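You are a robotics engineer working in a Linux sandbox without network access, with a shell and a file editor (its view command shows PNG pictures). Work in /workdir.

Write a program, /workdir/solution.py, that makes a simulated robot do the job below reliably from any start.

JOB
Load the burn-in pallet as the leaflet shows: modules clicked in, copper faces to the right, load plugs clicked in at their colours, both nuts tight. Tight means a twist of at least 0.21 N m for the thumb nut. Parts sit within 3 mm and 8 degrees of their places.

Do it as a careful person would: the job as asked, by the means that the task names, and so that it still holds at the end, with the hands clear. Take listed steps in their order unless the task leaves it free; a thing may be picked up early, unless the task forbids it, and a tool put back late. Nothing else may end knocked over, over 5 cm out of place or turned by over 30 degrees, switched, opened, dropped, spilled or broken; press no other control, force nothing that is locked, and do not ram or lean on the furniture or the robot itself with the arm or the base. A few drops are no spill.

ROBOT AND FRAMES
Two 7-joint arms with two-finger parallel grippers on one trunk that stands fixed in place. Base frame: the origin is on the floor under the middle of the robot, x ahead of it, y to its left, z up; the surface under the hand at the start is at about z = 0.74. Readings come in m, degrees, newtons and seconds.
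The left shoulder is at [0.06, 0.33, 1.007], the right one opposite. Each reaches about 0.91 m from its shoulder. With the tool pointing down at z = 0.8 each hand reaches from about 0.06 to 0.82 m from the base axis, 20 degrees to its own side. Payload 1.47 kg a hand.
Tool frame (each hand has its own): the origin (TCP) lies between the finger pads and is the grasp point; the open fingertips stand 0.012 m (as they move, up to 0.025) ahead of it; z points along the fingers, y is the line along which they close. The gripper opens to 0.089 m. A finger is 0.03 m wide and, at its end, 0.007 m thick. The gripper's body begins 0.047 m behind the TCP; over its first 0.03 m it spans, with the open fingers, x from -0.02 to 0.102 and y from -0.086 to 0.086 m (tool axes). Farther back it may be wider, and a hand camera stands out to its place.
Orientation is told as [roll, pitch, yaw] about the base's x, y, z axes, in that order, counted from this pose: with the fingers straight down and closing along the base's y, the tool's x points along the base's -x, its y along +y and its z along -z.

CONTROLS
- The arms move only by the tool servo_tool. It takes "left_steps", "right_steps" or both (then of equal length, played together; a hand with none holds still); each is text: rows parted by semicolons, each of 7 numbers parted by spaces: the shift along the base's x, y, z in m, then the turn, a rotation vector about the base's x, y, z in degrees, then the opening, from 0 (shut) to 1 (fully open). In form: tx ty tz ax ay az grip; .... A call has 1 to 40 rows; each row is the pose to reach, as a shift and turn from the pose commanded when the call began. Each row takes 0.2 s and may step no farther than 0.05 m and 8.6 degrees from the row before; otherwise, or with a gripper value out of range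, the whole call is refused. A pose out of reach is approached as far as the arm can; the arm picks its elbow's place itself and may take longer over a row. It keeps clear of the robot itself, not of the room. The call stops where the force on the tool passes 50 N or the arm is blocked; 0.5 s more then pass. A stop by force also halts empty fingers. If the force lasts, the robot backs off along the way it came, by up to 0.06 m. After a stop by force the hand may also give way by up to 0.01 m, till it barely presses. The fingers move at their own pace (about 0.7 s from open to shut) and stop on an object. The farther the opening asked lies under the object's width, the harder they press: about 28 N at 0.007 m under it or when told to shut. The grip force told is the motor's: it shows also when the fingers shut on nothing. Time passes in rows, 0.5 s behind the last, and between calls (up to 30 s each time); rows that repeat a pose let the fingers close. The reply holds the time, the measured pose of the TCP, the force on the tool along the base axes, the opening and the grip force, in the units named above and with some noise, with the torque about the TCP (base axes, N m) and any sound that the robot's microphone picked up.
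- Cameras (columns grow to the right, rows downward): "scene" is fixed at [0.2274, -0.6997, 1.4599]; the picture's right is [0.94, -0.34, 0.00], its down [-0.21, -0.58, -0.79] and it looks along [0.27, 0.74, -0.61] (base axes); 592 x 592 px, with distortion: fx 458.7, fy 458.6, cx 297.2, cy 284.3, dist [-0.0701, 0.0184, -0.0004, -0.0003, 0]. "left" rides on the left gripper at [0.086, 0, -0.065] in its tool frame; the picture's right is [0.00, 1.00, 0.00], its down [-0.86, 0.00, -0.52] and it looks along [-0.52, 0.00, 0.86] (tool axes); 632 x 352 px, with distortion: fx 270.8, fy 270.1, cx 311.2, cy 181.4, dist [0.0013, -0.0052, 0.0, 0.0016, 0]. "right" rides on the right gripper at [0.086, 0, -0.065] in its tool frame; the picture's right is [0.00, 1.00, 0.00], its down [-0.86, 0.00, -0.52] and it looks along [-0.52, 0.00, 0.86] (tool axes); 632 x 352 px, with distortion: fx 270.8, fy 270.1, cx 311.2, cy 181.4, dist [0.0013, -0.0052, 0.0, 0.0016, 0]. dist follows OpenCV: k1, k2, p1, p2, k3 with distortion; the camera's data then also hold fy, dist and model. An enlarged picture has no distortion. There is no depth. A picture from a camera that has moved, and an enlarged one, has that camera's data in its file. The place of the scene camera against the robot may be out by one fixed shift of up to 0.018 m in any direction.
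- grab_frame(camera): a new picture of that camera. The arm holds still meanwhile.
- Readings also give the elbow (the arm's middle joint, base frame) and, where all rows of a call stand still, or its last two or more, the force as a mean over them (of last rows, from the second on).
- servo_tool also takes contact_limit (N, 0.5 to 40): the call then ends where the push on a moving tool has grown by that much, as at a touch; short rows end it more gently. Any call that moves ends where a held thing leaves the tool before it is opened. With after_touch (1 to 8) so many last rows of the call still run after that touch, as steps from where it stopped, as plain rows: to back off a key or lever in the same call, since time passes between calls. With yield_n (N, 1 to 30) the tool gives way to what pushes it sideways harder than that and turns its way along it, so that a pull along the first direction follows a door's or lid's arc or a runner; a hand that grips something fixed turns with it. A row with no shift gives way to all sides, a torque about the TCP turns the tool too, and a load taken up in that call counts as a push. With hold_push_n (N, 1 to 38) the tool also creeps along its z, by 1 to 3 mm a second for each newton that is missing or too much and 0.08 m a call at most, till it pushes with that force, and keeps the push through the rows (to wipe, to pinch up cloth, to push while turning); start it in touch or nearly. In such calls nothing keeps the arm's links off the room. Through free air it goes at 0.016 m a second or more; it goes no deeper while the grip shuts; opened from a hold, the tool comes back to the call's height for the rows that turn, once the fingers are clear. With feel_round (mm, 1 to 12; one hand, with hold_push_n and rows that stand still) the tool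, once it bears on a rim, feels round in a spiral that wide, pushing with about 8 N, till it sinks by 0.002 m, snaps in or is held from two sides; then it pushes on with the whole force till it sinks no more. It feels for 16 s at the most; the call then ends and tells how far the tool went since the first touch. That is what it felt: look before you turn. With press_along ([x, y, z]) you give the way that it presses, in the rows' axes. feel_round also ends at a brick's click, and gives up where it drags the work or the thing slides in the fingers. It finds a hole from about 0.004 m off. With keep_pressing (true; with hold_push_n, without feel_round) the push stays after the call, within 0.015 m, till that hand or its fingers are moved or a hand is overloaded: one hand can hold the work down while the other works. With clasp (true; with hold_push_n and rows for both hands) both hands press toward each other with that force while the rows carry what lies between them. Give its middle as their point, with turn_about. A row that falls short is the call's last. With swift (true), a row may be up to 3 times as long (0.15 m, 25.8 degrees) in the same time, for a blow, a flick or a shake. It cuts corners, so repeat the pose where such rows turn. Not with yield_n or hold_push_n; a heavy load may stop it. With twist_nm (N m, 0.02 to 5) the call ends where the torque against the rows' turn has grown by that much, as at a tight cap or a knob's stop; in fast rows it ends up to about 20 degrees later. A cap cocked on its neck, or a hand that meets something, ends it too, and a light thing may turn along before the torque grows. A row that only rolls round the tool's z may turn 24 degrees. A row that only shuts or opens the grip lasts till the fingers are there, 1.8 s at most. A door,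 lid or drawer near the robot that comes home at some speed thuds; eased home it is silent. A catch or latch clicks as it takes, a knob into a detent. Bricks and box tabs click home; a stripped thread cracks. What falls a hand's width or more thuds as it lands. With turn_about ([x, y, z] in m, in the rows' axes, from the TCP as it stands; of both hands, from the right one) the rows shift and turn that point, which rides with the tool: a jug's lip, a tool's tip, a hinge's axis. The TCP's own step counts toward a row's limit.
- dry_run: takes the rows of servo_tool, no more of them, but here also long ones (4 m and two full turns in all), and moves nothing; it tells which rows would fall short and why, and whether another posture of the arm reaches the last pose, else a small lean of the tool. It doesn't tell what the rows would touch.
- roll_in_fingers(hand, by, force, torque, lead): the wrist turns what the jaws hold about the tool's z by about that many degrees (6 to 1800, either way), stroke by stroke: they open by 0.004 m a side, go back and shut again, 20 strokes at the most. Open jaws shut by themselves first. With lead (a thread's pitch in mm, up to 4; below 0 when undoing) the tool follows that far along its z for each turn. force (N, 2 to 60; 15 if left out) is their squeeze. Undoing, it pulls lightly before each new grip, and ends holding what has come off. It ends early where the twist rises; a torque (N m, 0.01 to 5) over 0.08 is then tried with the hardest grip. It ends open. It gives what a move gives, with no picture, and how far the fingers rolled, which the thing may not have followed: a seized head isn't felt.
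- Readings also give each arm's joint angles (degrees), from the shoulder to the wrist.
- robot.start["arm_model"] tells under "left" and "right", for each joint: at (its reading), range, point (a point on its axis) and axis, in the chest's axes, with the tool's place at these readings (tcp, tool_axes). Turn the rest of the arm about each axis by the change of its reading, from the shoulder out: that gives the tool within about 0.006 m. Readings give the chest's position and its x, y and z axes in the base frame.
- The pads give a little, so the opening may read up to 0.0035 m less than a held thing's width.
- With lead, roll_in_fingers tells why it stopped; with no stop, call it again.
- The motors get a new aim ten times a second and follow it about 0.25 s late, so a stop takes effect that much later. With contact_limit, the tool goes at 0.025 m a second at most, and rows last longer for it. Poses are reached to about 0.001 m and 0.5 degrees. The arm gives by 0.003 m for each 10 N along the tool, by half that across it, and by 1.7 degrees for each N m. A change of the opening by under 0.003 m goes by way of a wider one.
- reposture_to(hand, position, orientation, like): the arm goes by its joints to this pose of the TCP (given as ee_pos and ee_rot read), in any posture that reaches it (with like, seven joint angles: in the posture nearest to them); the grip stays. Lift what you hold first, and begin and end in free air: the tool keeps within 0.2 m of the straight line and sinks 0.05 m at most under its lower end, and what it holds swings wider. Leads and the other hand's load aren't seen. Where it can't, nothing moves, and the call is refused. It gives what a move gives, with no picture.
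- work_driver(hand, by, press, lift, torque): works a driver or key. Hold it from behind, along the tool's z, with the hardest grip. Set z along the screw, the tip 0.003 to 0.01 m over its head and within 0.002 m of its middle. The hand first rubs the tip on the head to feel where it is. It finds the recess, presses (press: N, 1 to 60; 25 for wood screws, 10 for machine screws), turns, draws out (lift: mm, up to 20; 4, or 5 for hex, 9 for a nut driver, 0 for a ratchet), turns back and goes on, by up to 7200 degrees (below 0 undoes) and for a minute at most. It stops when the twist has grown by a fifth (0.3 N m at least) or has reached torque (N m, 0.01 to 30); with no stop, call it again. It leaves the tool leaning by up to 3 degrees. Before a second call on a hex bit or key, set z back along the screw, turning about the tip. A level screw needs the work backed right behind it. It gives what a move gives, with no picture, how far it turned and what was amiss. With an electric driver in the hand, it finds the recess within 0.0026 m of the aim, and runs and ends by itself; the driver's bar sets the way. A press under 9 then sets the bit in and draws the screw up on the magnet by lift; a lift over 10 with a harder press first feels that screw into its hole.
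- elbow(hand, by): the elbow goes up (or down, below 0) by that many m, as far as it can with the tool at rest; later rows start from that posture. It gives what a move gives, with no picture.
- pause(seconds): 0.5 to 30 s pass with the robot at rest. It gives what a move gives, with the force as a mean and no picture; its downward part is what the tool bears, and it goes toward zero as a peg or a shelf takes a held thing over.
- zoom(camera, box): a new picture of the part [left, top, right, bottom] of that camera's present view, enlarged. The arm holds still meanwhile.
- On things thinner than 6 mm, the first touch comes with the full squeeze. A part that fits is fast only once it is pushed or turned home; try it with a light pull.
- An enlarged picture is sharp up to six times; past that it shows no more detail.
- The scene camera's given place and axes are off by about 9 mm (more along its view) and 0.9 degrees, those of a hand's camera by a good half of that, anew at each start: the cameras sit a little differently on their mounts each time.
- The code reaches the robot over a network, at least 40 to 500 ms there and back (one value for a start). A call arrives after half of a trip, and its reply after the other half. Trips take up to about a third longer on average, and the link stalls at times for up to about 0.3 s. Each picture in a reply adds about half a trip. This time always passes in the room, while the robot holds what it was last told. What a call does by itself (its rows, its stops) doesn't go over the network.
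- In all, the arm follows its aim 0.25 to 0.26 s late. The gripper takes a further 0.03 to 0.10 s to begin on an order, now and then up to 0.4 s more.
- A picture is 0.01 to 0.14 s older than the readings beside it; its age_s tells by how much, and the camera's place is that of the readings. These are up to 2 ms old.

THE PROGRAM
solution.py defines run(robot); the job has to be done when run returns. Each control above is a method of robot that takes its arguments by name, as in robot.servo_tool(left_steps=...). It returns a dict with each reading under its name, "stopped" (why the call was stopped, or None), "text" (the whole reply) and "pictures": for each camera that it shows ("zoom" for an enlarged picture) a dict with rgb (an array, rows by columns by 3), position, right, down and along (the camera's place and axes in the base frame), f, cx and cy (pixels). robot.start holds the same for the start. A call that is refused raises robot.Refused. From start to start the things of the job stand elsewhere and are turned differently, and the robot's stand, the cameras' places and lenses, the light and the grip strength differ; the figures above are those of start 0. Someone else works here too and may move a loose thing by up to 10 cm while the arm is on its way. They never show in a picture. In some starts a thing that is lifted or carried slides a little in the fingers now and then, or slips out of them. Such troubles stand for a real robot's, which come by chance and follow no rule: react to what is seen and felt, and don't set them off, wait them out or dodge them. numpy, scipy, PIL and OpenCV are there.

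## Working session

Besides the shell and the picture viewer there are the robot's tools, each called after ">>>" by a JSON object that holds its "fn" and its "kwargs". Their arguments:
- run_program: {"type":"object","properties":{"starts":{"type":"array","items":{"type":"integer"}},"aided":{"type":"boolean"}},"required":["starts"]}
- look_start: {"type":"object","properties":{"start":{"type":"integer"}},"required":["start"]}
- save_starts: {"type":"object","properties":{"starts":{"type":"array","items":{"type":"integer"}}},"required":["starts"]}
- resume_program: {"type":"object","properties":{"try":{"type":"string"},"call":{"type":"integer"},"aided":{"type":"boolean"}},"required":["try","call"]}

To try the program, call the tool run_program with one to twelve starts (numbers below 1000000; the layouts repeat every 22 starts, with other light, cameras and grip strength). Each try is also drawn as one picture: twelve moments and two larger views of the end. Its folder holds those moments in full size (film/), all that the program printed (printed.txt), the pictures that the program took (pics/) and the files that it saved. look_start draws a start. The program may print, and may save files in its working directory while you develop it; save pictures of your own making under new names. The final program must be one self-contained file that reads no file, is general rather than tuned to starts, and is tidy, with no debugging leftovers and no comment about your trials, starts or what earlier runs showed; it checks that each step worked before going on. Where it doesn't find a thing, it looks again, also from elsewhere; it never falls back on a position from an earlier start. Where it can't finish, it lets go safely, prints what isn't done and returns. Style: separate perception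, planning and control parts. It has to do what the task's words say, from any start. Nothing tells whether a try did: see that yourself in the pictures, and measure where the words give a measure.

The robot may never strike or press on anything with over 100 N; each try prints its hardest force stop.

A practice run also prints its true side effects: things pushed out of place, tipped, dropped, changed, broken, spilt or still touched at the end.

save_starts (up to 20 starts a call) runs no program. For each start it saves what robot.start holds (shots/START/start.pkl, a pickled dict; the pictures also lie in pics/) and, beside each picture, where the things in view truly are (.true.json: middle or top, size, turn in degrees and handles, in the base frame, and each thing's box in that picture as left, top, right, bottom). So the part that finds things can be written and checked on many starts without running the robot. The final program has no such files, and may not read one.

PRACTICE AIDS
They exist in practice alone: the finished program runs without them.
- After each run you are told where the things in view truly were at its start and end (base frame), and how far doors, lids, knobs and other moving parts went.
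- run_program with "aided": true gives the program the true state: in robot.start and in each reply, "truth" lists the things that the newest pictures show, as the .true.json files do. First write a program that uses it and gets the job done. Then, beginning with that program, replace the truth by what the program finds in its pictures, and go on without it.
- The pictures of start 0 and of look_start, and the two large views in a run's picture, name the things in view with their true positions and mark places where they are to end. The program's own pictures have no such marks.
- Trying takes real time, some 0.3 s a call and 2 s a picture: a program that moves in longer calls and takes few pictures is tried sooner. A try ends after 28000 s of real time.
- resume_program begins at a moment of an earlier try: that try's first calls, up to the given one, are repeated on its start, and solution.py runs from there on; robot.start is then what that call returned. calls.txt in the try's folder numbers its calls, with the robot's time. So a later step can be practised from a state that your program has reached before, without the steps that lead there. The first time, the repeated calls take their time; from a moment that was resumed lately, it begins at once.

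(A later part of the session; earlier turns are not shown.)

```bash
cd /workdir; cat src/42_grasps.py src/44_plans.py
```

```text
# =============================================================================
# Planning: grasps
# =============================================================================

GRIPPER_BODY = np.array([((-22, -53, -80), (31, 53, -45)), ((-38, -55, -170), (38, 55, -80)),
                         ((78, -14, -100), (100, 14, -66)), ((95, -14, -95), (108, 14, -76)),
                         ((31, -14, -125), (90, 14, -88)), ((-57, -30, -118), (-33, 30, -82)),
                         ((-38, -38, -230), (38, 38, -170))]) * MM
WRIST_SWEEP = 0.131
PAD_HALF_WIDTH, PAD_LENGTH, OVER_BENCH = 15.5, 26.0, 2.5


@dataclass(frozen=True)
class Pinch:
    """Where the fingers may pinch a part: the closing axis; the box between the pads (mm); whether the
    hold is good for putting the part in, only for carrying it, or only for sliding it over the bench;
    and the axes that may be upright when it is picked up or put down."""
    axis: int
    low: tuple
    high: tuple
    use: str = "fit"
    uprights: tuple = (0, 1, 2)


PINCHES = {
    MODULE: (Pinch(0, (-10, -22, 4), (10, 22, 42)), Pinch(2, (-10, -22, 0), (10, 22, 42), "carry")),
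    SINK: (Pinch(1, (-19, -20.4, 34), (19, 20.4, 54)), Pinch(0, (-19, -20, 20), (19, 20, 54), "carry")),
    PLUG: (Pinch(0, (-16, -8, 0), (16, 8, 28)), Pinch(1, (-16, -8, 0), (16, 8, 28)),
           *(Pinch(2, (x - 4, -2, -14), (x + 4, 2, 28), "carry", (1,)) for x in PIN_X)),
    SLEEVE: (Pinch(1, (-3, -11, 0), (3, 11, 66)),),
    BAR: tuple(Pinch(1, (x - 22, -14, 0), (x + 22, 14, 12), "slide" if x else "fit") for x in range(-140, 141, 70)),
    NUT: (Pinch(1, (-3, -15, 2), (3, 15, 18)),),
}


def shell(boxes, spacing):
    """Points all over the faces of boxes."""
    faces = []
    for low, high in boxes:
        ticks = [np.linspace(a, b, int(np.ceil((b - a) / spacing)) + 1) for a, b in zip(low, high)]
        points = np.stack(np.meshgrid(*ticks), axis=-1).reshape(-1, 3)
        faces.append(points[((points == low) | (points == high)).any(axis=1)])
    return np.vstack(faces)


@lru_cache
def body_points():
    wrist = [ring(60) * radius - z * Z_AXIS for radius, z in ((0.09, 0.19), (0.12, 0.215), (WRIST_SWEEP, 0.25))]
    return np.vstack([shell(GRIPPER_BODY[[0, 2, 3]], 0.009), shell(GRIPPER_BODY[[1, 4, 5, 6]], 0.016), *wrist])


@lru_cache
def part_points(kind):
    return shell([np.array([kind.low, kind.high]) * MM], 0.01)


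@lru_cache(maxsize=64)
def hand_points(opening, width):
    """The surface of a hand whose fingers shut from an opening to a width, in the tool frame."""
    pads = finger_boxes(width)
    return np.vstack([body_points(), shell(finger_boxes(opening), 0.008), shell(pads[[0, len(pads) // 2]], 0.008)])


@dataclass(eq=False)
class Grip:
    """One way of turning the hand to a part, with all the bites that it can take there, the best first."""
    R: np.ndarray
    bites: np.ndarray
    costs: np.ndarray
    width: float
    use: str = "fit"

    def grasp(self, bite=0):
        """The tool's pose in the part's frame."""
        return Pose(self.bites[bite], self.R)


def rate_bites(kind, pinch, R):
    """Places for the fingertips (mm) that leave room for whatever the part rests on: how much of the part
    the pads cover there, and what pinching it off centre costs."""
    middle = np.add(pinch.low, pinch.high) / 2
    ticks = [[middle[k]] if k == pinch.axis else np.arange(pinch.low[k] + 0.5, pinch.high[k]) for k in range(3)]
    face = np.array(list(grid(*ticks))) - middle
    local = face @ R
    tips = np.array(list(grid(np.arange(-22, 23, 2.0), [0], local[:, 2].min() + np.arange(4, 38, 1 + len(face) // 900))))
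    reach = middle + tips @ R.T + PAD_HALF_WIDTH * np.abs(R[:, 0]) * np.sign(R[:, 2])
    bounds = np.where(R[:, 2] > 0, kind.high, (*kind.low[:2], pinch.low[2]))
    inside = ((bounds - reach) * np.sign(R[:, 2]) > OVER_BENCH) | (np.abs(R[:, 2]) < 0.3)
    tips = tips[inside[:, pinch.uprights].all(axis=1)]
    behind = tips[:, None, 2] - local[:, 2]
    covered = (np.abs(local[:, 0] - tips[:, None, 0]) < PAD_HALF_WIDTH - 1) & (behind > 0) & (behind < PAD_LENGTH)
    cover = covered.sum(axis=1)
    centres = covered @ face / np.maximum(cover, 1)[:, None]
    lever, aside = np.linalg.norm(centres[:, :2], axis=1), centres @ R[:, 0] - tips[:, 0]
    return middle + tips @ R.T, cover, (lever / 4) ** 2 + (aside / 10) ** 2 + 0.01 * (tips[:, 2] - local[:, 2].min())


@lru_cache
def grips_of(kind):
    """All the grips on a kind of part, ten degrees apart."""
    grips = []
    for pinch in PINCHES[kind]:
        width, turns = (pinch.high[pinch.axis] - pinch.low[pinch.axis]) * MM, []
        for side, angle in grid(SIDES, range(0, 360, 10)):
            closing = side * np.eye(3)[pinch.axis]
            approach = turn(closing, angle) @ (X_AXIS if pinch.axis == 2 else -Z_AXIS)
            turns.append(np.column_stack([np.cross(closing, approach), closing, approach]))
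        rated = [rate_bites(kind, pinch, R) for R in turns]
        most = max(cover.max(initial=0) for _, cover, _ in rated)
        for R, (tips, cover, costs) in zip(turns, rated):
            costs = costs + 3 * (1 - cover / most) ** 2 + (pinch.use != "fit")
            order = np.flatnonzero((cover > 0.2 * most) & (costs < 5))
            order = order[np.argsort(costs[order])]
            order = np.hstack([order[:20], order[20::1 + len(order) // 25]])
            bites = tips[order] * MM - fingertip(width) * R[:, 2]
            body = (body_points() @ R.T + bites[:, None]) / MM
            free = ~((body > np.subtract(kind.low, 8)) & (body < np.add(kind.high, 8))).all(axis=2).any(axis=1)
            if free.any():
                grips.append(Grip(R, bites[free], costs[order][free], width, pinch.use))
    return grips
# =============================================================================
# Planning: carrying a part from place to place
# =============================================================================

# The gap between open pad and part, the margin kept from everything else, and the cost of making do with them.
CLEARANCES = ((0.008, 0.005, 0.0), (0.005, 0.004, 0.5), (0.003, 0.002, 1.5))
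HOVER = 0.03
LEANS = (0, -7, 7, -14, 14)
HANDY_SPOT = np.array([0.42, 0.0])
RELAY_COST, FAILURE_COST = 5.0, 2.5


@dataclass
class Stop:
    """One end of a carry: the poses of part and tool, how wide the fingers open there, and the shift that
    draws them off the part."""
    part: Pose
    tool: Pose
    opening: float
    way_out: np.ndarray

    @property
    def gate(self):
        return self.tool.shifted(self.way_out)

    def moved(self, change):
        return Stop(change * self.part, change * self.tool, self.opening, change.R @ self.way_out)


@dataclass
class Carry:
    hand: str
    grasp: Pose
    width: float
    pick: Stop
    place: Stop
    cost: float
    use: str


def tilt_of(R):
    return np.degrees(np.arccos(np.clip(-R[2, 2], -1, 1)))


def sinking(points, relief, floor, level=0.9 * OVER_BENCH * MM):
    """How deep the deepest of some points lies in a relief that is nowhere lower than a level."""
    return (np.maximum(FINE_CHART.lookup(relief, points), level) + floor - points[..., 2]).max(axis=-1)


def count_near(poses, others):
    """For each pose, how many of some others lie near it."""
    p, R = np.array([pose.p for pose in poses]), np.array([pose.R for pose in poses])
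    return sum((np.linalg.norm(p - other.p, axis=1) < 0.03) & ((R * other.R).sum(axis=(1, 2)) > 2.7) for other in others)


class Site:
    """A place for a part, and what it costs to hold the part there with each grip.

    The fingers may close along a line that slopes by the sine skew at most. Tool poses near those of
    reaches that have failed cost more.
    """

    def __init__(self, kind, pose, reliefs, bench, fitting=None, leans=(0,), skew=0.2):
        self.kind, self.pose, self.reliefs, self.bench, self.fitting, self.skew = kind, pose, reliefs, bench, fitting, skew
        self.ways = list(grid(kind.twin_poses(pose) if kind.is_round or fitting else [pose], leans))
        self.grips, self._levels = grips_of(kind), {}

    def tool(self, way, grasp):
        """The tool's pose for a grasp, leaning sideways about the fingertips if that way does."""
        pose, lean = self.ways[way]
        tool = pose * grasp
        return tool.turned(turn(np.cross(tool.R[:, 1], Z_AXIS), lean), tool(0.018 * Z_AXIS)) if lean else tool

    def opening(self, way, width, level):
        return width + 2 * CLEARANCES[level][0] + 0.0005 * abs(self.ways[way][1])

    def way_out(self, way, grip):
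        """The shift that draws the open fingers off the part, as steeply as the faces between them allow."""
        pose = self.ways[way][0]
        closing = pose.R @ grip.R[:, 1]
        if abs(closing[2]) < 0.15:
            return HOVER * Z_AXIS
        along = unit(Z_AXIS - closing[2] * closing)
        depth = (pose(self.kind.corners) @ along).max() - (pose(grip.bites) @ along).min()
        return along * np.clip(depth + 0.035, HOVER, 0.08)

    def rate(self, grasps):
        """For each hand, way and grasp the cost of strain and tilt."""
        most, easy = (self.fitting.tilt + 3, 0.7 * self.fitting.tilt + 3) if self.fitting else (72, 50)
        upward = np.array([pose.R[2] for pose, _ in self.ways])
        skews = np.abs(upward @ np.array([grasp.R[:, 1] for grasp in grasps]).T)
        tilts = np.degrees(np.arccos(np.clip(-upward @ np.array([grasp.R[:, 2] for grasp in grasps]).T, -1, 1)))
        chosen = np.argwhere((skews < self.skew) & (tilts < most))
        tools = [self.tool(way, grasps[index]) for way, index in chosen]
        extra = (tilts / easy) ** 2 + (skews / 0.35) ** 2 + np.array([(lean / 8) ** 2 for _, lean in self.ways])[:, None]
        rise = HOVER + (self.fitting.entry * MM if self.fitting else HOVER)
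        costs = {hand: np.full(tilts.shape, np.inf) for hand in SHOULDER}
        for hand in SHOULDER if tools else ():
            strain = best_postures(hand, [tool.raised(rise) for tool in tools])[1]
            strain = np.where(strain < (2.0 if self.fitting else 4.0), strain, np.inf)
            costs[hand][tuple(chosen.T)] = strain + FAILURE_COST * count_near(tools, self.bench.failed_reaches)
        return {hand: cost + extra for hand, cost in costs.items()}

    @cached_property
    def strains(self):
        return self.rate([grip.grasp() for grip in self.grips])

    def levels(self, way, grip):
        """For each bite the widest of the clearances that leaves the hand room."""
        if (way, grip) not in self._levels:
            tool = self.tool(way, grip.grasp())
            shifts = (grip.bites - grip.bites[0]) @ (tool.R @ grip.R.T).T
            levels, way_out = np.full(len(shifts), len(CLEARANCES)), self.way_out(way, grip)
            for level in reversed(range(len(CLEARANCES))):
                points = tool(hand_points(self.opening(way, grip.width, level), grip.width))
                if way_out[:2].any():
                    points = np.vstack([points + share * way_out for share in (0, 0.15, 0.4, 1)])
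                left = levels == level + 1
                levels[left] -= sinking(points + shifts[left, None], self.reliefs[level], self.bench.floor) < 0
            self._levels[way, grip] = levels
        return self._levels[way, grip]

    def options(self, grip, strains):
        """For each bite of a grip the least cost, and the way that gives it."""
        penalties = np.array([cost for _, _, cost in CLEARANCES] + [np.inf])
        costs = np.full((len(self.ways), len(grip.bites)), np.inf)
        for way in np.argsort(strains)[:14]:
            if strains[way] + grip.costs[0] < (costs + grip.costs).min() + 0.5:
                costs[way] = strains[way] + penalties[self.levels(way, grip)]
        return costs.min(axis=0), costs.argmin(axis=0)

    def stop(self, way, grip, bite):
        opening = self.opening(way, grip.width, self.levels(way, grip)[bite])
        return Stop(self.ways[way][0], self.tool(way, grip.grasp(bite)), opening, self.way_out(way, grip))

    def stop_for(self, hand, grasp, width):
        """The best stop for a part that is already held, or None."""
        grip = Grip(grasp.R, grasp.p[None], np.zeros(1), width)
        costs, ways = self.options(grip, self.rate([grasp])[hand][:, 0])
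        return self.stop(ways[0], grip, 0) if np.isfinite(costs[0]) else None


def carry_bounds(start, end):
    """The least that each hand and grip could cost between two sites, in rising order."""
    uses = ("fit",) if end.fitting else ("fit", "carry")
    own = np.array([grip.costs[0] if grip.use in uses else np.inf for grip in start.grips])
    bounds = {hand: own + start.strains[hand].min(axis=0) + end.strains[hand].min(axis=0) for hand in SHOULDER}
    return sorted((bound[index], hand, index) for hand, bound in bounds.items() for index in np.flatnonzero(bound < np.inf))


def plan_carry(start, end, limit=np.inf):
    """The cheapest carry between two sites that costs less than a limit, or None."""
    best = None
    for bound, hand, index in carry_bounds(start, end):
        if bound >= limit:
            break
        grip = start.grips[index]
        (picks, pick_ways), (places, place_ways) = (site.options(grip, site.strains[hand][:, index]) for site in (start, end))
        costs = grip.costs + picks + places
        bite = costs.argmin()
        if costs[bite] < limit:
            limit = costs[bite]
            stops = start.stop(pick_ways[bite], grip, bite), end.stop(place_ways[bite], grip, bite)
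            best = Carry(hand, grip.grasp(bite), grip.width, *stops, limit, "fit" if end.fitting else "carry")
    return best


def turns_to_go(kind, R):
    """How many quarter turns in the fingers it takes to stand a part upright."""
    if any((R @ twin)[2, 2] > 0.5 for twin in kind.twins):
        return 0
    level_pinch = kind.is_round or any(pinch.axis != 2 and abs(R[2, pinch.axis]) < 0.5 for pinch in PINCHES[kind])
    return 1 if abs(R[2, 2]) < 0.5 and level_pinch else 2


class Planner:
    """Plans for one part, among all else that is on the bench."""

    def __init__(self, bench, thing):
        self.bench, self.thing, self.kind = bench, thing, thing.kind
        self.reliefs = [bench.relief(margin, without=[thing]) for _, margin, _ in CLEARANCES]

    def site(self, pose, **options):
        return Site(self.kind, pose, self.reliefs, self.bench, **options)

    def start(self, leans=LEANS):
        """The site where the part lies now."""
        return self.site(self.thing.pose, leans=leans, skew=0.2 if self.kind.is_round else 0.75)

    def seat(self, x):
        fitting = FITTINGS[self.kind]
        return self.site(self.bench.pallet.pose * fitting.seat(x), fitting=fitting)

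    def spare_sites(self, near, rests):
        """Sites on the bare bench, spread out round a point, where the part can be set down."""
        room, points = self.bench.free_spots(without=[self.thing]), CHART.points()
        merit = np.minimum(room, 0.08) - 0.12 * np.linalg.norm(points - near[:2], axis=2)
        merit[(room < 0.04) | (points[..., 0] < 0.3) | (points[..., 0] > 0.68)] = -np.inf
        outline = part_points(self.kind)
        for _ in range(7):
            spot = points[np.unravel_index(merit.argmax(), merit.shape)]
            merit[np.linalg.norm(points - spot, axis=2) < 0.12] = -np.inf
            for rest in rests:
                for yaw in range(0, 360, 360 if self.kind.is_round and abs(rest[2, 2]) > 0.5 else 30):
                    pose = self.kind.resting(rest, *spot, self.bench.floor, yaw)
                    if CHART.lookup(room, pose(outline)).min() > 0.02:
                        yield self.site(pose)

    def direct(self, x, limit=np.inf):
        return plan_carry(self.start(leans=[0]), self.seat(x), limit)

    def relay(self, x, limit=np.inf):
        """The first leg of the cheapest way to a seat over a spare site, at the cost of both legs; or None."""
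        if limit < RELAY_COST + 4:
            return None
        start, end, best = self.start(), self.seat(x), None
        rests = self.kind.rests if turns_to_go(self.kind, self.thing.pose.R) > 1 else self.kind.rests[:1]
        sites = self.spare_sites((self.thing.middle[:2] + end.pose.p[:2] + 2 * HANDY_SPOT) / 4, rests)
        bounds = [(site, carry_bounds(start, site), carry_bounds(site, end)) for site in sites]
        bounds = [(first[0][0] + second[0][0], first[0][0], site) for site, first, second in bounds if first and second]
        for bound, first_bound, site in sorted(bounds, key=lambda entry: entry[0])[:25]:
            second = plan_carry(site, end, limit - RELAY_COST - first_bound) if bound + RELAY_COST < limit else None
            first = second and plan_carry(start, site, limit - RELAY_COST - second.cost)
            if first:
                first.cost += second.cost + RELAY_COST
                best, limit = first, first.cost - 0.3
        return best

    def slide(self, x, limit=np.inf):
        """The cheapest way to pull the part over the bench to where it can be lifted into a seat; or None."""
        if limit < RELAY_COST or all(grip.use != "slide" for grip in grips_of(self.kind)):
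            return None
        start, end, best = self.start(), self.seat(x), None
        room = self.bench.free_spots(without=[self.thing])
        outline = self.thing.pose(part_points(self.kind))
        least_room = min(CHART.lookup(room, outline).min(), 0.012)
        pulls = [(strains[way, index] + start.grips[index].costs[0], hand, way, start.grips[index])
                 for hand, strains in start.strains.items() for way, index in np.argwhere(strains < np.inf)]
        pulls = [pull for pull in sorted(pulls, key=lambda pull: pull[0]) if start.levels(*pull[2:])[0] < len(CLEARANCES)]
        for shift in map(np.array, grid(np.arange(-0.09, 0.02, 0.015), np.arange(-0.12, 0.121, 0.04), [0])):
            if not pulls or CHART.lookup(room, outline + np.linspace(0, 1, 12)[:, None, None] * shift).min() < least_room:
                continue
            own = RELAY_COST - 2 + 5 * np.linalg.norm(shift)
            site = self.site(self.thing.pose.shifted(shift), leans=LEANS)
            for cost, hand, way, grip in pulls[:4]:
                if site.levels(way, grip)[0] < len(CLEARANCES):
                    second = plan_carry(self.site(site.pose), end, limit - cost - own)
                    if second:
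                        limit = cost + own + second.cost
                        stops = start.stop(way, grip, 0), site.stop(way, grip, 0)
                        best = Carry(hand, grip.grasp(), grip.width, *stops, limit, "slide")
                    break
        return best

    def improvement(self, x, limit):
        """As a last resort, a carry that leaves the part handier and nearer to upright; or None."""
        if limit < np.inf:
            return None
        start, now = self.start(), turns_to_go(self.kind, self.thing.pose.R)
        for turns in range(now + 1):
            rests = [rest for rest in self.kind.rests if turns_to_go(self.kind, rest) == turns]
            best = None
            for site in itertools.islice(self.spare_sites(HANDY_SPOT, rests), 60):
                best = plan_carry(start, site, best.cost - 0.3 if best else np.inf) or best
            if best:
                return best
        return None

    def set_down(self, hand, grasp, width):
        """A stop on the bare bench for the part as it is held now, or None. If need be, it is left to tip over."""
        for rest in (*self.kind.rests, self.thing.pose.R):
            for site in self.spare_sites((self.thing.middle[:2] + HANDY_SPOT) / 2, [rest]):
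                stop = site.stop_for(hand, grasp, width)
                if stop:
                    return stop
        return None

    def revisit(self):
        """A way to take hold of a part again in its seat, or None."""
        site = self.site(self.thing.pose, fitting=FITTINGS[self.kind])
        return plan_carry(site, site)


def plan_next(bench, things, x):
    """Which of some parts to take next toward a seat, and its carry; or None."""
    planners = [Planner(bench, thing) for thing in sorted(things, key=lambda thing: np.linalg.norm(thing.middle[:2] - HANDY_SPOT))]
    chosen, best = None, None
    for method in (Planner.direct, Planner.slide, Planner.relay, Planner.improvement):
        for planner in planners if not best or method is Planner.direct else [chosen]:
            carry = method(planner, x, best.cost if best else np.inf)
            if carry:
                chosen, best = planner, carry
    return best and (chosen.thing, best)


def next_seat(bench, kind):
    """The seat to fill next, and the colour of its part if that has one. Far seats come first."""
    empty = bench.empty_seats(kind)
    if kind is PLUG:
        return next((bench.sockets[colour], colour) for colour in COLOURS if bench.sockets[colour] in empty)
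    supply = np.mean([thing.middle for thing in bench.loose(kind)] or [bench.pallet.middle], axis=0)
    return max(empty, key=lambda x: np.linalg.norm(bench.pallet.pose(FITTINGS[kind].seat(x).p) - supply)), ""
```

```bash
cd /workdir; grep -nE "== ADV|MISHAP|= hunt|take_in|> find|> refresh" runs/018_start0/log.txt | cut -c1-220 | sed -n 18,70p
```

```text
429:  = hunt orange load plug at [ 250.  -250.   739.5] reach 0.10 views 3 -> 0.00 None None cpu1.1
430:  = hunt orange load plug at [250.  -50.  739.5] reach 0.10 views 3 -> 0.00 None None cpu0.6
431:  = hunt orange load plug at [250.  150.  739.5] reach 0.10 views 2 -> 0.00 None None cpu0.4
432:  = hunt orange load plug at [250.  350.  739.5] reach 0.10 views 3 -> 0.00 None None cpu0.5
433:  = hunt orange load plug at [250.  550.  739.5] reach 0.10 views 2 -> 0.00 None None cpu0.5
434:  = hunt orange load plug at [ 450.  -650.   739.5] reach 0.10 views 2 -> 0.00 None None cpu0.8
435:  = hunt orange load plug at [ 450.  -450.   739.5] reach 0.10 views 3 -> 0.00 None None cpu0.9
436:  = hunt orange load plug at [ 450.  -250.   739.5] reach 0.10 views 4 -> 0.00 None None cpu0.8
437:  = hunt orange load plug at [450.  -50.  739.5] reach 0.10 views 4 -> 0.00 None None cpu0.6
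438:  = hunt orange load plug at [450.  150.  739.5] reach 0.10 views 4 -> 0.55 orange load plug@P(528.1 127.3 775.1 y-90.1 t12.9)  cpu6.5
439:  = hunt orange load plug at [450.  350.  739.5] reach 0.10 views 4 -> 0.00 None None cpu1.0
440:  = hunt orange load plug at [450.  550.  739.5] reach 0.10 views 4 -> 0.00 None None cpu0.7
441:  = hunt orange load plug at [450.  750.  739.5] reach 0.10 views 2 -> 0.00 None None cpu0.3
442:  = hunt orange load plug at [ 650.  -650.   739.5] reach 0.10 views 2 -> 0.56 orange load plug@P(708.6 -550.0 751.4 y-92.0 t28.2)  cpu3.5
443:  = hunt orange load plug at [ 650.  -450.   739.5] reach 0.10 views 3 -> 0.48 orange load plug@P(668.0 -475.2 785.8 y-91.9 t12.0)  cpu4.3
444:  = hunt orange load plug at [ 650.  -250.   739.5] reach 0.10 views 4 -> 0.00 None None cpu0.6
445:  = hunt orange load plug at [650.  -50.  739.5] reach 0.10 views 4 -> 0.00 None None cpu0.6
446:  = hunt orange load plug at [650.  150.  739.5] reach 0.10 views 4 -> 0.25 orange load plug@P(561.5 65.5 828.4 y87.9 t18.6)  cpu4.9
447:  = hunt orange load plug at [650.  350.  739.5] reach 0.10 views 4 -> 0.00 None None cpu1.2
448:  = hunt orange load plug at [650.  550.  739.5] reach 0.10 views 4 -> 0.00 None None cpu0.8
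449:  = hunt orange load plug at [650.  750.  739.5] reach 0.10 views 2 -> 0.28 orange load plug@P(747.3 863.2 757.6 y-4.7 t79.8)  cpu3.4
450:  = hunt orange load plug at [ 850.  -450.   739.5] reach 0.10 views 2 -> 0.00 None None cpu0.5
451:  = hunt orange load plug at [ 850.  -250.   739.5] reach 0.10 views 2 -> 0.70 orange load plug@P(871.7 -147.5 747.1 y-41.0 t89.6)  cpu2.3
452:  = hunt orange load plug at [850.  550.  739.5] reach 0.10 views 2 -> 0.00 None None cpu0.3
460:  = hunt orange load plug at [ 876.4 -142.2  747. ] reach 0.04 views 5 -> 0.62 orange load plug@P(871.9 -147.3 746.7 y-41.7 t89.6)  cpu6.3
461:  = take_in orange load plug@P(871.9 -147.3 746.7 y-41.7 t89.6) seated False cpu0.0
462:== ADVANCE load plug call 273 t 627 real 1102 cpu 123
464:> refresh [ 876.6 -142.1  746.6] load plug
475:  = hunt orange load plug at [ 876.6 -142.1  746.6] reach 0.17 views 3 -> 0.67 orange load plug@P(877.9 -141.9 765.5 y-41.6 t11.9)  cpu4.7
483:  = hunt orange load plug at [ 879.2 -141.3  758.6] reach 0.04 views 5 -> 0.67 orange load plug@P(872.6 -147.1 744.0 y138.7 t87.5)  cpu6.9
484:  = take_in orange load plug@P(872.6 -147.1 744.0 y138.7 t87.5) seated False cpu0.0
485:== ADVANCE load plug call 285 t 666 real 1168 cpu 142
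487:> refresh [ 877.2 -141.9  744.4] load plug
498:  = hunt orange load plug at [ 877.2 -141.9  744.4] reach 0.17 views 3 -> 0.58 orange load plug@P(872.5 -147.0 745.0 y139.1 t89.5)  cpu4.4
506:  = hunt orange load plug at [ 877.1 -141.7  745. ] reach 0.04 views 5 -> 0.57 orange load plug@P(872.5 -147.1 745.5 y-42.2 t89.1)  cpu14.0
507:  = take_in orange load plug@P(872.5 -147.1 745.5 y-42.2 t89.1) seated False cpu0.0
508:== ADVANCE load plug call 297 t 705 real 1249 cpu 170
510:> refresh [ 877.1 -141.8  745.3] load plug
521:  = hunt orange load plug at [ 877.1 -141.8  745.3] reach 0.17 views 3 -> 0.68 orange load plug@P(870.7 -147.5 749.0 y-39.4 t87.2)  cpu7.4
529:  = hunt orange load plug at [ 875.4 -142.3  748.7] reach 0.04 views 5 -> 0.67 orange load plug@P(872.5 -147.1 744.9 y-38.8 t89.4)  cpu6.8
530:  = take_in orange load plug@P(872.5 -147.1 744.9 y-38.8 t89.4) seated False cpu0.0
531:== ADVANCE load plug call 309 t 756 real 1338 cpu 194
533:> refresh [ 877.2 -141.9  744.8] load plug
544:  = hunt orange load plug at [ 877.2 -141.9  744.8] reach 0.17 views 3 -> 0.66 orange load plug@P(872.6 -147.1 744.6 y-39.0 t89.5)  cpu7.6
552:  = hunt orange load plug at [ 877.2 -141.8  744.6] reach 0.04 views 5 -> 0.60 orange load plug@P(878.3 -141.6 765.5 y-40.1 t10.9)  cpu8.4
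553:  = take_in orange load plug@P(878.3 -141.6 765.5 y-40.1 t10.9) seated False cpu0.0
554:== ADVANCE load plug call 321 t 798 real 1420 cpu 219
556:> refresh [ 879.5 -141.1  758.6] load plug
567:  = hunt orange load plug at [ 879.5 -141.1  758.6] reach 0.17 views 3 -> 0.64 orange load plug@P(872.5 -147.3 745.0 y-40.0 t88.6)  cpu5.3
575:  = hunt orange load plug at [ 877.1 -142.1  744.9] reach 0.04 views 5 -> 0.63 orange load plug@P(872.6 -147.2 744.8 y-40.2 t88.7)  cpu9.7
576:  = take_in orange load plug@P(872.6 -147.2 744.8 y-40.2 t88.7) seated False cpu0.0
577:== ADVANCE load plug call 333 t 849 real 1510 cpu 252
579:> refresh [ 877.2 -141.9  744.7] load plug
```

View /workdir/runs/018_start0/film.png

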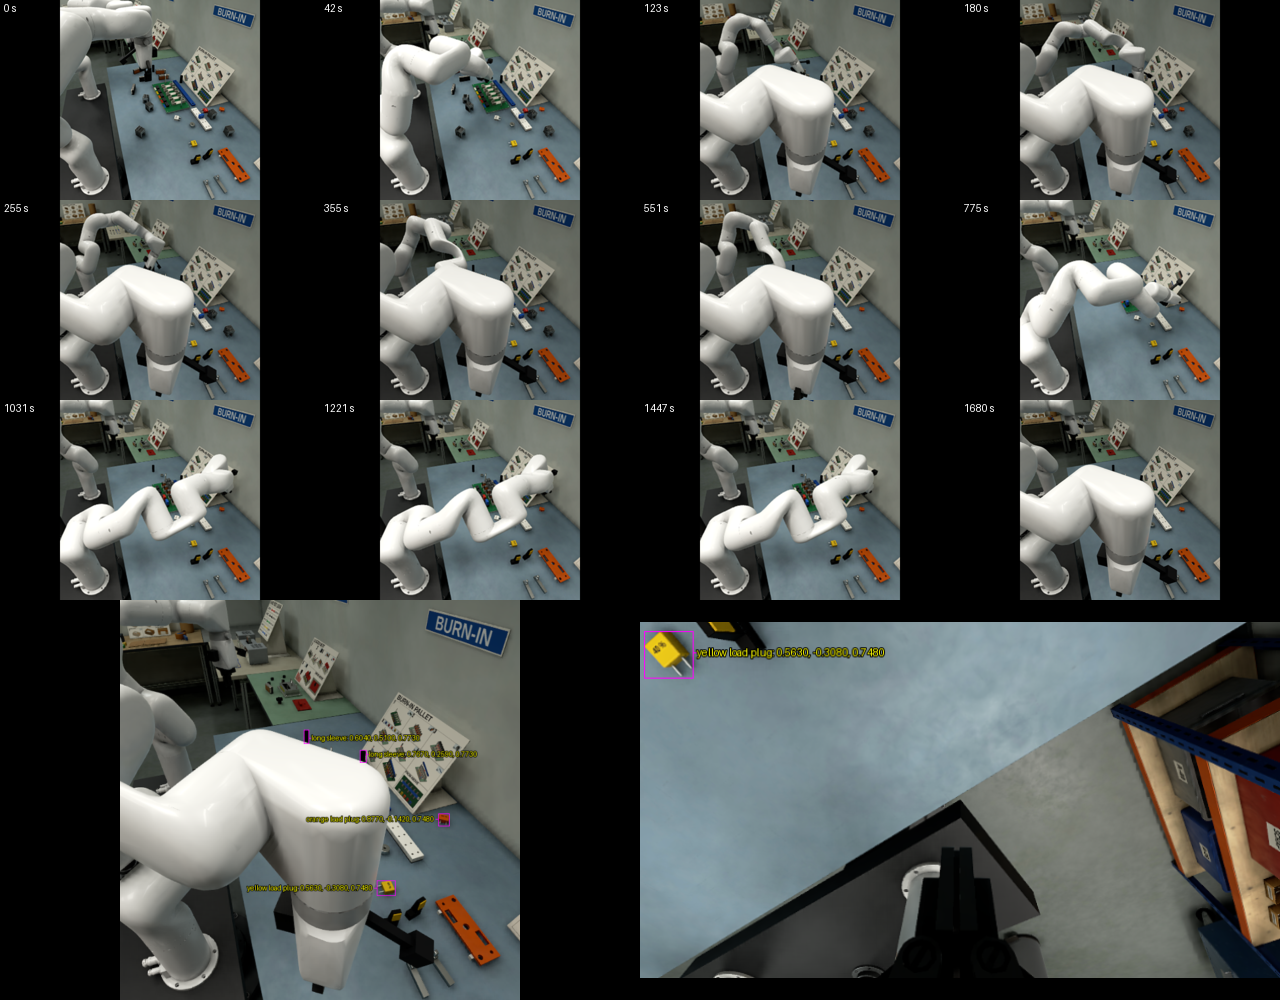

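```bash
cd /workdir; cat dev/r.py dev/d.py; cat src/36_bench.py
```

```text
"""Offline access to a try's recorded calls (development)."""
from d import *
import glob,json,os
from PIL import Image
class Try:
    def __init__(s,name):
        s.dir=glob.glob('/workdir/runs/%s'%name)[0]; s.calls={}
        f=open(s.dir+'/replies.pkl','rb')
        try:
            while True: n,name,kw,r=pickle.load(f); s.calls[n]=(name,kw,r)
        except (EOFError,pickle.UnpicklingError): pass
        s.states=sorted(int(p.split('_')[-1][:-4]) for p in glob.glob(s.dir+'/state_*.pkl'))
    def state(s,n):
        k=max([k for k in s.states if k<=n] or s.states[:1]); return pickle.load(open(s.dir+'/state_%d.pkl'%k,'rb'))
    def bench(s,n):
        D=s.state(n);th=D['things'];B=Bench(Pose(*th[0][1:3]),D['sockets']);B.floor=D['floor']
        B.surface=np.unpackbits(D['surface'])[:B.surface.size].reshape(B.surface.shape)>0
        B.leaflets,B.clutter=np.float32(D['leaflets'])/500,np.float32(D['clutter'])/500
        things=[Thing(KINDS[name],Pose(p,R),c) for name,p,R,c,h in th[1:]];B.things+=things
        for t,e in zip(things,th[1:]): t.holder=B.of_kind(KINDS[e[4]])[0] if e[4] else None
        return B
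    def view(s,n):
        hand=s.calls[n][1]['camera'];d=s.state(n)['arms'][hand]
        files=sorted(glob.glob(s.dir+'/pics/*_zoom.json'),key=lambda p:int(os.path.basename(p).split('_')[0]));zs=[k for k in s.calls if s.calls[k][0]=='zoom']
        p=files[zs.index(n)+len(files)-len(zs) if zs[0]>10 else zs.index(n)];pic=json.load(open(p));pic['rgb']=np.array(Image.open(p[:-4]+'png').convert('RGB'))
        k=max(k for k in s.calls if k<n and s.calls[k][0]!='zoom')
        return View(pic,Camera(Pose(*d['mount']),d['shift'],d['gains']),s.calls[k][2][hand+'_gripper_width'])
    def truth(s,n): return s.calls[n][2].get('truth')
def save(ims,cols=2,name='/tmp/m.png'):
    h=max(i.shape[0] for i in ims);w=max(i.shape[1] for i in ims);rows=-(-len(ims)//cols)
    out=np.zeros((h*rows,w*cols,3),np.uint8)
    for k,i in enumerate(ims): out[k//cols*h:k//cols*h+i.shape[0],k%cols*w:k%cols*w+i.shape[1]]=i
    Image.fromarray(out).save(name)
"""Offline data access (development)."""
import sys,pickle,time; sys.path.insert(0,'/workdir/dev')
from load import load
load(globals())
from sheet import sheet
def data(n):
    S=pickle.load(open('/workdir/data/shots%d.pkl'%n,'rb'));T=pickle.load(open('/workdir/data/truth%d.pkl'%n,'rb'))
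    cams={h:Camera() for h in('left','right')}
    return [View(s,cams[s['cam']],.0888) for s in S],T,cams
def draw(view,things,scale=1,covers=()):
    im=cv2.resize(view.rgb,None,fx=scale,fy=scale,interpolation=cv2.INTER_CUBIC)
    for shape,pose in things:
        P=pose(shape.edges_from(pose.inverse()(view.pose.p))[0]);P=P[view.sees(P,covers)]
        for u,v in view.project(P)[0]: cv2.circle(im,(int(((u+.5)*scale-.5)*16),int(((v+.5)*scale-.5)*16)),10,(255,0,255),-1,cv2.LINE_AA,4)
    return im
def calibrated(n):
    V,T,cams=data(n);r,m=pickle.load(open('/workdir/data/cal.pkl','rb'))[n]
    for h in cams: cams[h].mount=Pose(*m[h])
    return V,T,cams,Pose(*r[0]).toward(Pose(*r[1]),.5)
def prepared(n):
    V,T,cams,P=calibrated(n);r,m=pickle.load(open('/workdir/data/cal.pkl','rb'))[n]
    for i,h in enumerate(cams): cams[h].shift=P.p-r[i][0]; balance_white(V[10*i:10*i+6])
    return V,T,cams,P
KINDS={k.name:k for k in (PALLET,RACK,*PARTS)}
def bench_of(n):
    D=pickle.load(open('/workdir/data/bench%d.pkl'%n,'rb'));th=D['things']
    B=Bench(Pose(*th[0][1:3]),D['sockets']);B.surface,B.leaflets,B.clutter=D['surface'],D['leaflets'],D['clutter']
    for name,p,R,c,h in th[1:]: B.things.append(Thing(KINDS[name],Pose(p,R),c,B.of_kind(RACK)[0] if h else None))
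    return B
def crop(view,thing,size=44,scale=3,over=True,label=''):
    u,v=view.project(thing.middle)[0];im=draw(view,[(thing.kind.shape,thing.pose)] if over else [],scale)
    im=cv2.getRectSubPix(im,(2*size*scale,2*size*scale),(float(u*scale),float(v*scale)));cv2.putText(im,label,(3,14),0,.5,(255,255,0),1);return im
# =============================================================================
# Perception: the state of the bench
# =============================================================================

ROUGH_FLOOR = 0.74
CHART, FINE_CHART = Chart(*AREA, 0.002), Chart(*AREA, 0.001)
CLUTTER_LEVELS = np.arange(0.0, 0.081, 0.01)
LEAFLET_SLOPE, LEAFLET_TOP, LEAFLET_SKEW = 1.74, 0.27, 0.035
DOUBTFUL, PALLET_IN_PLACE = 0.35, 0.5


class Bench:
    """Where the known things are, and how high everything else stands above the bench."""

    def __init__(self, pallet, sockets):
        self.floor, self.sockets = pallet.p[2], sockets
        self.pallet = Thing(PALLET, pallet)
        self.things = [self.pallet]
        self.surface = np.zeros(CHART.shape, bool)
        self.leaflets, self.clutter = np.zeros((2, *CHART.shape), np.float32)
        self.failed_reaches = []

    def of_kind(self, kind):
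        return [thing for thing in self.things if thing.kind is kind]

    def loose(self, kind, colour=""):
        return [thing for thing in self.of_kind(kind) if thing.holder is not self.pallet and thing.colour == colour]

    def seated(self, *kinds):
        return [thing for thing in self.things if thing.kind in kinds and thing.holder is self.pallet]

    def empty_seats(self, kind):
        taken = [self.pallet.pose.inverse()(thing.middle)[0] / MM for thing in self.seated(kind)]
        return [x for x in FITTINGS[kind].xs if all(abs(x - other) > 10 for other in taken)]

    def lacking(self, kind):
        """One entry for each thing of a kind that is not known: its colour, if it has one."""
        if kind is PLUG:
            return [colour for colour in COLOURS if all(thing.colour != colour for thing in self.things)]
        return [""] * (PARTS.get(kind, 1) - len(self.of_kind(kind)))

    def has_room_for(self, thing, rivals):
        return thing.colour in self.lacking(thing.kind) and not any(map(thing.overlaps, rivals))

    def is_in_seat(self, thing):
        kind, fitting, pose = thing.kind, FITTINGS[thing.kind], self.pallet.pose.inverse() * thing.pose
        offsets = [pose(kind.middle) - fitting.seat(x)(kind.middle) for x in self.empty_seats(kind)]
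        near = any(np.hypot(x, y) < 0.003 and -0.003 - fitting.thread * MM < z < 0.0025 for x, y, z in offsets)
        return near and min(twin.gap(Pose())[1] for twin in kind.twin_poses(pose)) < 9

    def put(self, thing, pose):
        """Note a thing's new pose, and that of all it holds."""
        for held in self.things:
            if held.holder is thing:
                held.pose = pose * thing.pose.inverse() * held.pose
        thing.pose = pose

    def forget(self, thing):
        self.things = [other for other in self.things if thing not in (other, other.holder)]

    @cached_property
    def leaflet_covers(self):
        """Steps of boxes that lie inside the leaflets."""
        boxes = []
        for level in np.arange(0.02, LEAFLET_TOP, 0.02):
            for row, column, rows, columns, _ in cv2.connectedComponentsWithStats(np.uint8(self.leaflets.T >= level))[2][1:]:
                low, high = CHART.places([(row, column), (row + rows, column + columns)])
                boxes.append(((low[0] + LEAFLET_SKEW / 2, low[1], self.floor), (*high, self.floor + level)))
        return [(Pose(), np.array(boxes))]

    def covers(self, thing):
        """What may hide a thing from a camera."""
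        near = [other for other in self.things if other is not thing
                and np.linalg.norm(other.middle - thing.middle) < 0.06 + other.kind.shape.radius + thing.kind.shape.radius]
        return [(other.pose, other.kind.shape.solids) for other in near] + self.leaflet_covers

    def views_of(self, point, views, count=4):
        return views_of(point, views, count, self.leaflet_covers)

    def likeness(self, thing, views):
        """How well the edges and colours in the views bear a thing out."""
        shape, covers = thing.kind.shape, self.covers(thing)
        match = edge_support(shape, thing.pose, views, covers) * tone_support(shape, thing.pose, views, covers, thing.colour)
        return match * min(0.5 + 0.25 * len(views_of(thing.middle, views, 2)), 1.0)

    def relief(self, margin, without=(), clutter=True):
        """The height above the bench of whatever stands at each cell of the fine chart, grown by a margin."""
        pieces = [thing.pose(piece) for thing in self.things if thing not in without for piece in thing.kind.pieces]
        heights = np.zeros(FINE_CHART.shape, np.float32)
        for corners in sorted(pieces, key=lambda corners: corners[:, 2].max()):
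            FINE_CHART.draw(heights, corners, corners[:, 2].max() - self.floor + margin, margin)
        rest = cv2.dilate(np.maximum(self.leaflets, self.clutter * clutter), disc(margin / CHART.cell))
        return np.maximum(heights, cv2.resize(rest + margin * (rest > 0), FINE_CHART.shape[::-1]))

    def free_spots(self, without):
        """For each cell of the chart, how far the bare bench reaches around it."""
        bare = self.surface & (self.relief(0.0, without)[::2, ::2] == 0)
        return cv2.distanceTransform(np.uint8(bare), cv2.DIST_L2, 5) * CHART.cell

    def map_surface(self, views):
        """Find how far the bench reaches, and the leaflets that lean on it."""
        bare = np.any([CHART.marked(view, has_tone(view.hsv, "bench") & view.clear, self.floor) for view in views], axis=0)
        rows, columns = (np.flatnonzero(bare.sum(axis=axis) * CHART.cell > 0.25) for axis in (1, 0))
        self.surface[rows[0]:rows[-1], columns[0]:columns[-1]] = True
        white = sum(np.int32(CHART.marked(view, has_tone(view.hsv, "white") & view.clear, self.floor)) for view in views)
        seen = sum(np.int32(CHART.marked(view, view.clear, self.floor)) for view in views)
        paper = np.uint8((2 * white >= seen) & (seen > 0) & self.surface & ~bare & (self.relief(0.0)[::2, ::2] == 0))
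        for outline in cv2.findContours(cv2.morphologyEx(paper, cv2.MORPH_OPEN, disc(1)), cv2.RETR_EXTERNAL, 1)[0]:
            if min(cv2.minAreaRect(outline)[1]) * CHART.cell > 0.04 and outline[:, 0, 1].max() > rows[-1] - 10:
                card = cv2.fillConvexPoly(np.zeros(CHART.shape, np.uint8), cv2.convexHull(outline), 1)
                card[outline[:, 0, 1].min() + int(LEAFLET_SKEW / CHART.cell):] = 0
                behind_foot = np.cumsum(np.maximum.accumulate(card, axis=0), axis=0, dtype=np.float32) * CHART.cell
                self.leaflets = np.maximum(self.leaflets, np.minimum(LEAFLET_SLOPE * behind_foot, LEAFLET_TOP))

    def unexplained(self, view, relief):
        """The pixels of a view that show neither the bare bench nor anything in a relief."""
        pixels = np.dstack(np.meshgrid(*(np.arange(2, count, 4) for count in view.size)))
        known = ~CHART.lookup(self.surface, view.lift(pixels, self.floor))
        for height in np.arange(0.002, min(LEAFLET_TOP, view.pose.p[2] - self.floor), 0.006):
            known |= FINE_CHART.lookup(relief, view.lift(pixels, self.floor + height)) > height
        known = cv2.resize(np.uint8(known), tuple(view.size), interpolation=cv2.INTER_NEAREST) > 0
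        return view.clear & ~known & ~has_tone(view.hsv, "bench")

    def map_clutter(self, views):
        """Carve out the things that belong to no known kind, where the views show the bench."""
        relief = self.relief(0.005, clutter=False)
        masks = [(view, has_tone(view.hsv, "bench") & view.clear, self.unexplained(view, relief)) for view in views]
        standing = np.any([CHART.marked(view, odd, self.floor) for view, _, odd in masks], axis=0)
        heights = np.zeros(CHART.shape, np.float32)
        for level in CLUTTER_LEVELS:
            standing &= ~np.any([CHART.marked(view, bare, self.floor + level) for view, bare, _ in masks], axis=0)
            standing = cv2.morphologyEx(np.uint8(standing), cv2.MORPH_OPEN, disc(1)) > 0
            heights[standing] = level + CLUTTER_LEVELS[1]
        seen = sum(np.int32(CHART.marked(view, view.clear, self.floor)) for view in views)
        self.clutter = np.where(seen >= 2, heights, np.maximum(heights, self.clutter))

    def unknown_spots(self, reach):
        """Points round which all the clutter lies, the highest share of it first."""
        left, spots = np.float32(self.clutter > 0), []
        while left.sum() * CHART.cell ** 2 > 2e-4:
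            share = cv2.blur(left, (int(reach / CHART.cell),) * 2) * left
            spots.append(np.array([*CHART.places(np.unravel_index(share.argmax(), share.shape)), self.floor]))
            left[np.linalg.norm(CHART.points() - spots[-1][:2], axis=2) < reach] = 0.0
        return spots

    def shows(self, thing, views):
        """Whether the views show a thing where it is believed to be."""
        return refit(thing.kind, thing.pose, views, self.covers(thing), 0.002, 2.0)[1] > DOUBTFUL

    def confirm(self, thing, views, shift=0.004, degrees=4.0):
        """Refit a thing to the views; False if they show that it is no longer there."""
        pose, match = refit(thing.kind, thing.pose, views, self.covers(thing), shift, degrees)
        if match > DOUBTFUL:
            self.put(thing, right_way_round(thing.kind, pose, views, self.covers(thing)))
        return match > DOUBTFUL

    def follow_pallet(self, views):
        """Refit the pallet, as far as the views show it; False if they show that it has gone."""
        pallet, covers = self.pallet, self.covers(self.pallet)
        if sum(scan.count for scan in scan_edges(PALLET.shape, pallet.pose, views, MM, covers)) < 60:
            return True
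        pose = fit_shape(PALLET.shape, pallet.pose, views, slack((0.001, 0.001, 0), (0, 0, 0.2)), covers=covers)
        if edge_support(PALLET.shape, pose, views, covers) < PALLET_IN_PLACE:
            return self.confirm(pallet, views, 0.01, 4.0)
        self.put(pallet, pose)
        return True

    def find_pallet(self, views):
        """Find the pallet after it has been moved; False if the views do not show it."""
        before = self.pallet.pose
        self.put(self.pallet, min(guess_pallet(views, self.floor), key=lambda pose: pose.gap(before)[1]))
        if not self.confirm(self.pallet, views, 0.016, 4.0):
            self.put(self.pallet, before)
            return False
        return True

    def update(self, views, low, high):
        """Bring a part of the bench up to date, as far as things lie as usual."""
        for thing in list(self.things):
            near = self.views_of(thing.middle, views)
            inside = ((thing.middle[:2] > low) & (thing.middle[:2] < high)).all()
            if inside and len(near) > 1 and self.pallet not in (thing, thing.holder) and not self.confirm(thing, near):
                self.forget(thing)
        self.search(views, low, high, caution=0.15)
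        self.map_clutter(views)

    def search(self, views, low=AREA[0], high=AREA[1], caution=0.0):
        """Look for the missing things that lie as usual in a part of the bench."""
        chart = Chart(np.maximum(low, AREA[0]), np.minimum(high, AREA[1]), CHART.cell)
        points = chart.points()
        allowed = CHART.lookup(self.surface, points) & (FINE_CHART.lookup(self.relief(0.0, clutter=False), points) == 0)
        found = [(match, Thing(kind, pose)) for kind in (RACK, *PARTS) if self.lacking(kind) for pose, match
                 in detect(kind, views, chart, self.floor, allowed, len(self.lacking(kind)), self.leaflet_covers)]
        self.add(found, views, caution)
        self.add(self.racked_plugs(views), views, caution)

    def racked_plugs(self, views):
        for rack, y in grid(self.of_kind(RACK), RACK_Y):
            plug = Thing(PLUG, rack.pose * Pose(np.array([0, y, RACK_TOP]) * MM), holder=rack)
            plug.pose, match = settle_on_edges(PLUG, plug.pose, self.views_of(plug.middle, views), self.covers(plug), shift=0.002)
            yield match, plug

    def add(self, found, views, caution):
        """Take in the likeliest of the things found, as far as they are missing and leave each other room."""
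        for _, thing in sorted(found, key=lambda entry: -entry[0]):
            near = self.views_of(thing.middle, views)
            thing.pose = right_way_round(thing.kind, thing.pose, near, self.covers(thing))
            if thing.kind is PLUG:
                thing.colour = plug_colour(thing.pose, near, self.covers(thing))
            rivals = [other for other in self.things if other is not thing.holder]
            if self.has_room_for(thing, rivals) and self.likeness(thing, near) > thing.kind.sure + caution:
                self.things.append(thing)

    def hunt(self, kind, colour, views, point, reach):
        """The best guess at a missing part near a point, however it lies: its likeness, and the part."""
        reliefs = cv2.erode(self.relief(0.0, clutter=False), disc(3)), self.relief(0.004)
        poses = Hunt(kind, colour, views, *reliefs, self.floor).likely_poses(Chart(point - reach, point + reach, 0.004))
        seats = [self.pallet.pose * FITTINGS[kind].seat(x) for x in self.empty_seats(kind)]
        poses += [seat.raised(level * MM) for seat in seats if np.abs(seat.p - point)[:2].max() < reach
                  for level in np.arange(-FITTINGS[kind].thread, 11, 4)]
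        things = [Thing(kind, fit_freely(kind, pose, views, self.covers(Thing(kind, pose))), colour) for pose in poses]
        guesses = [(self.likeness(thing, views), thing) for thing in things if self.has_room_for(thing, self.of_kind(kind))]
        return max(guesses, key=lambda guess: guess[0], default=(0.0, None))

    def hunt_everywhere(self, kind, colour, views, reach=0.1):
        """Guesses at a missing part from all over the bench, the best first."""
        tiles = Chart(*AREA, 2 * reach).points().reshape(-1, 2) + reach
        tiles = [np.array([*tile, self.floor]) for tile in tiles if CHART.lookup(self.surface, tile + corners_of((-reach,) * 2, (reach,) * 2)).any()]
        guesses = [self.hunt(kind, colour, self.views_of(tile, views), tile, reach) for tile in tiles if len(self.views_of(tile, views)) > 1]
        return [thing for _, thing in sorted(guesses, key=lambda guess: -guess[0]) if thing]

    def take_in(self, thing):
        """Note a part that a hunt has found. One that lies in a seat counts as loaded, unless it has to lock there."""
        if not FITTINGS[thing.kind].locks and self.is_in_seat(thing):
            thing.holder = self.pallet
        self.things.append(thing)
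```

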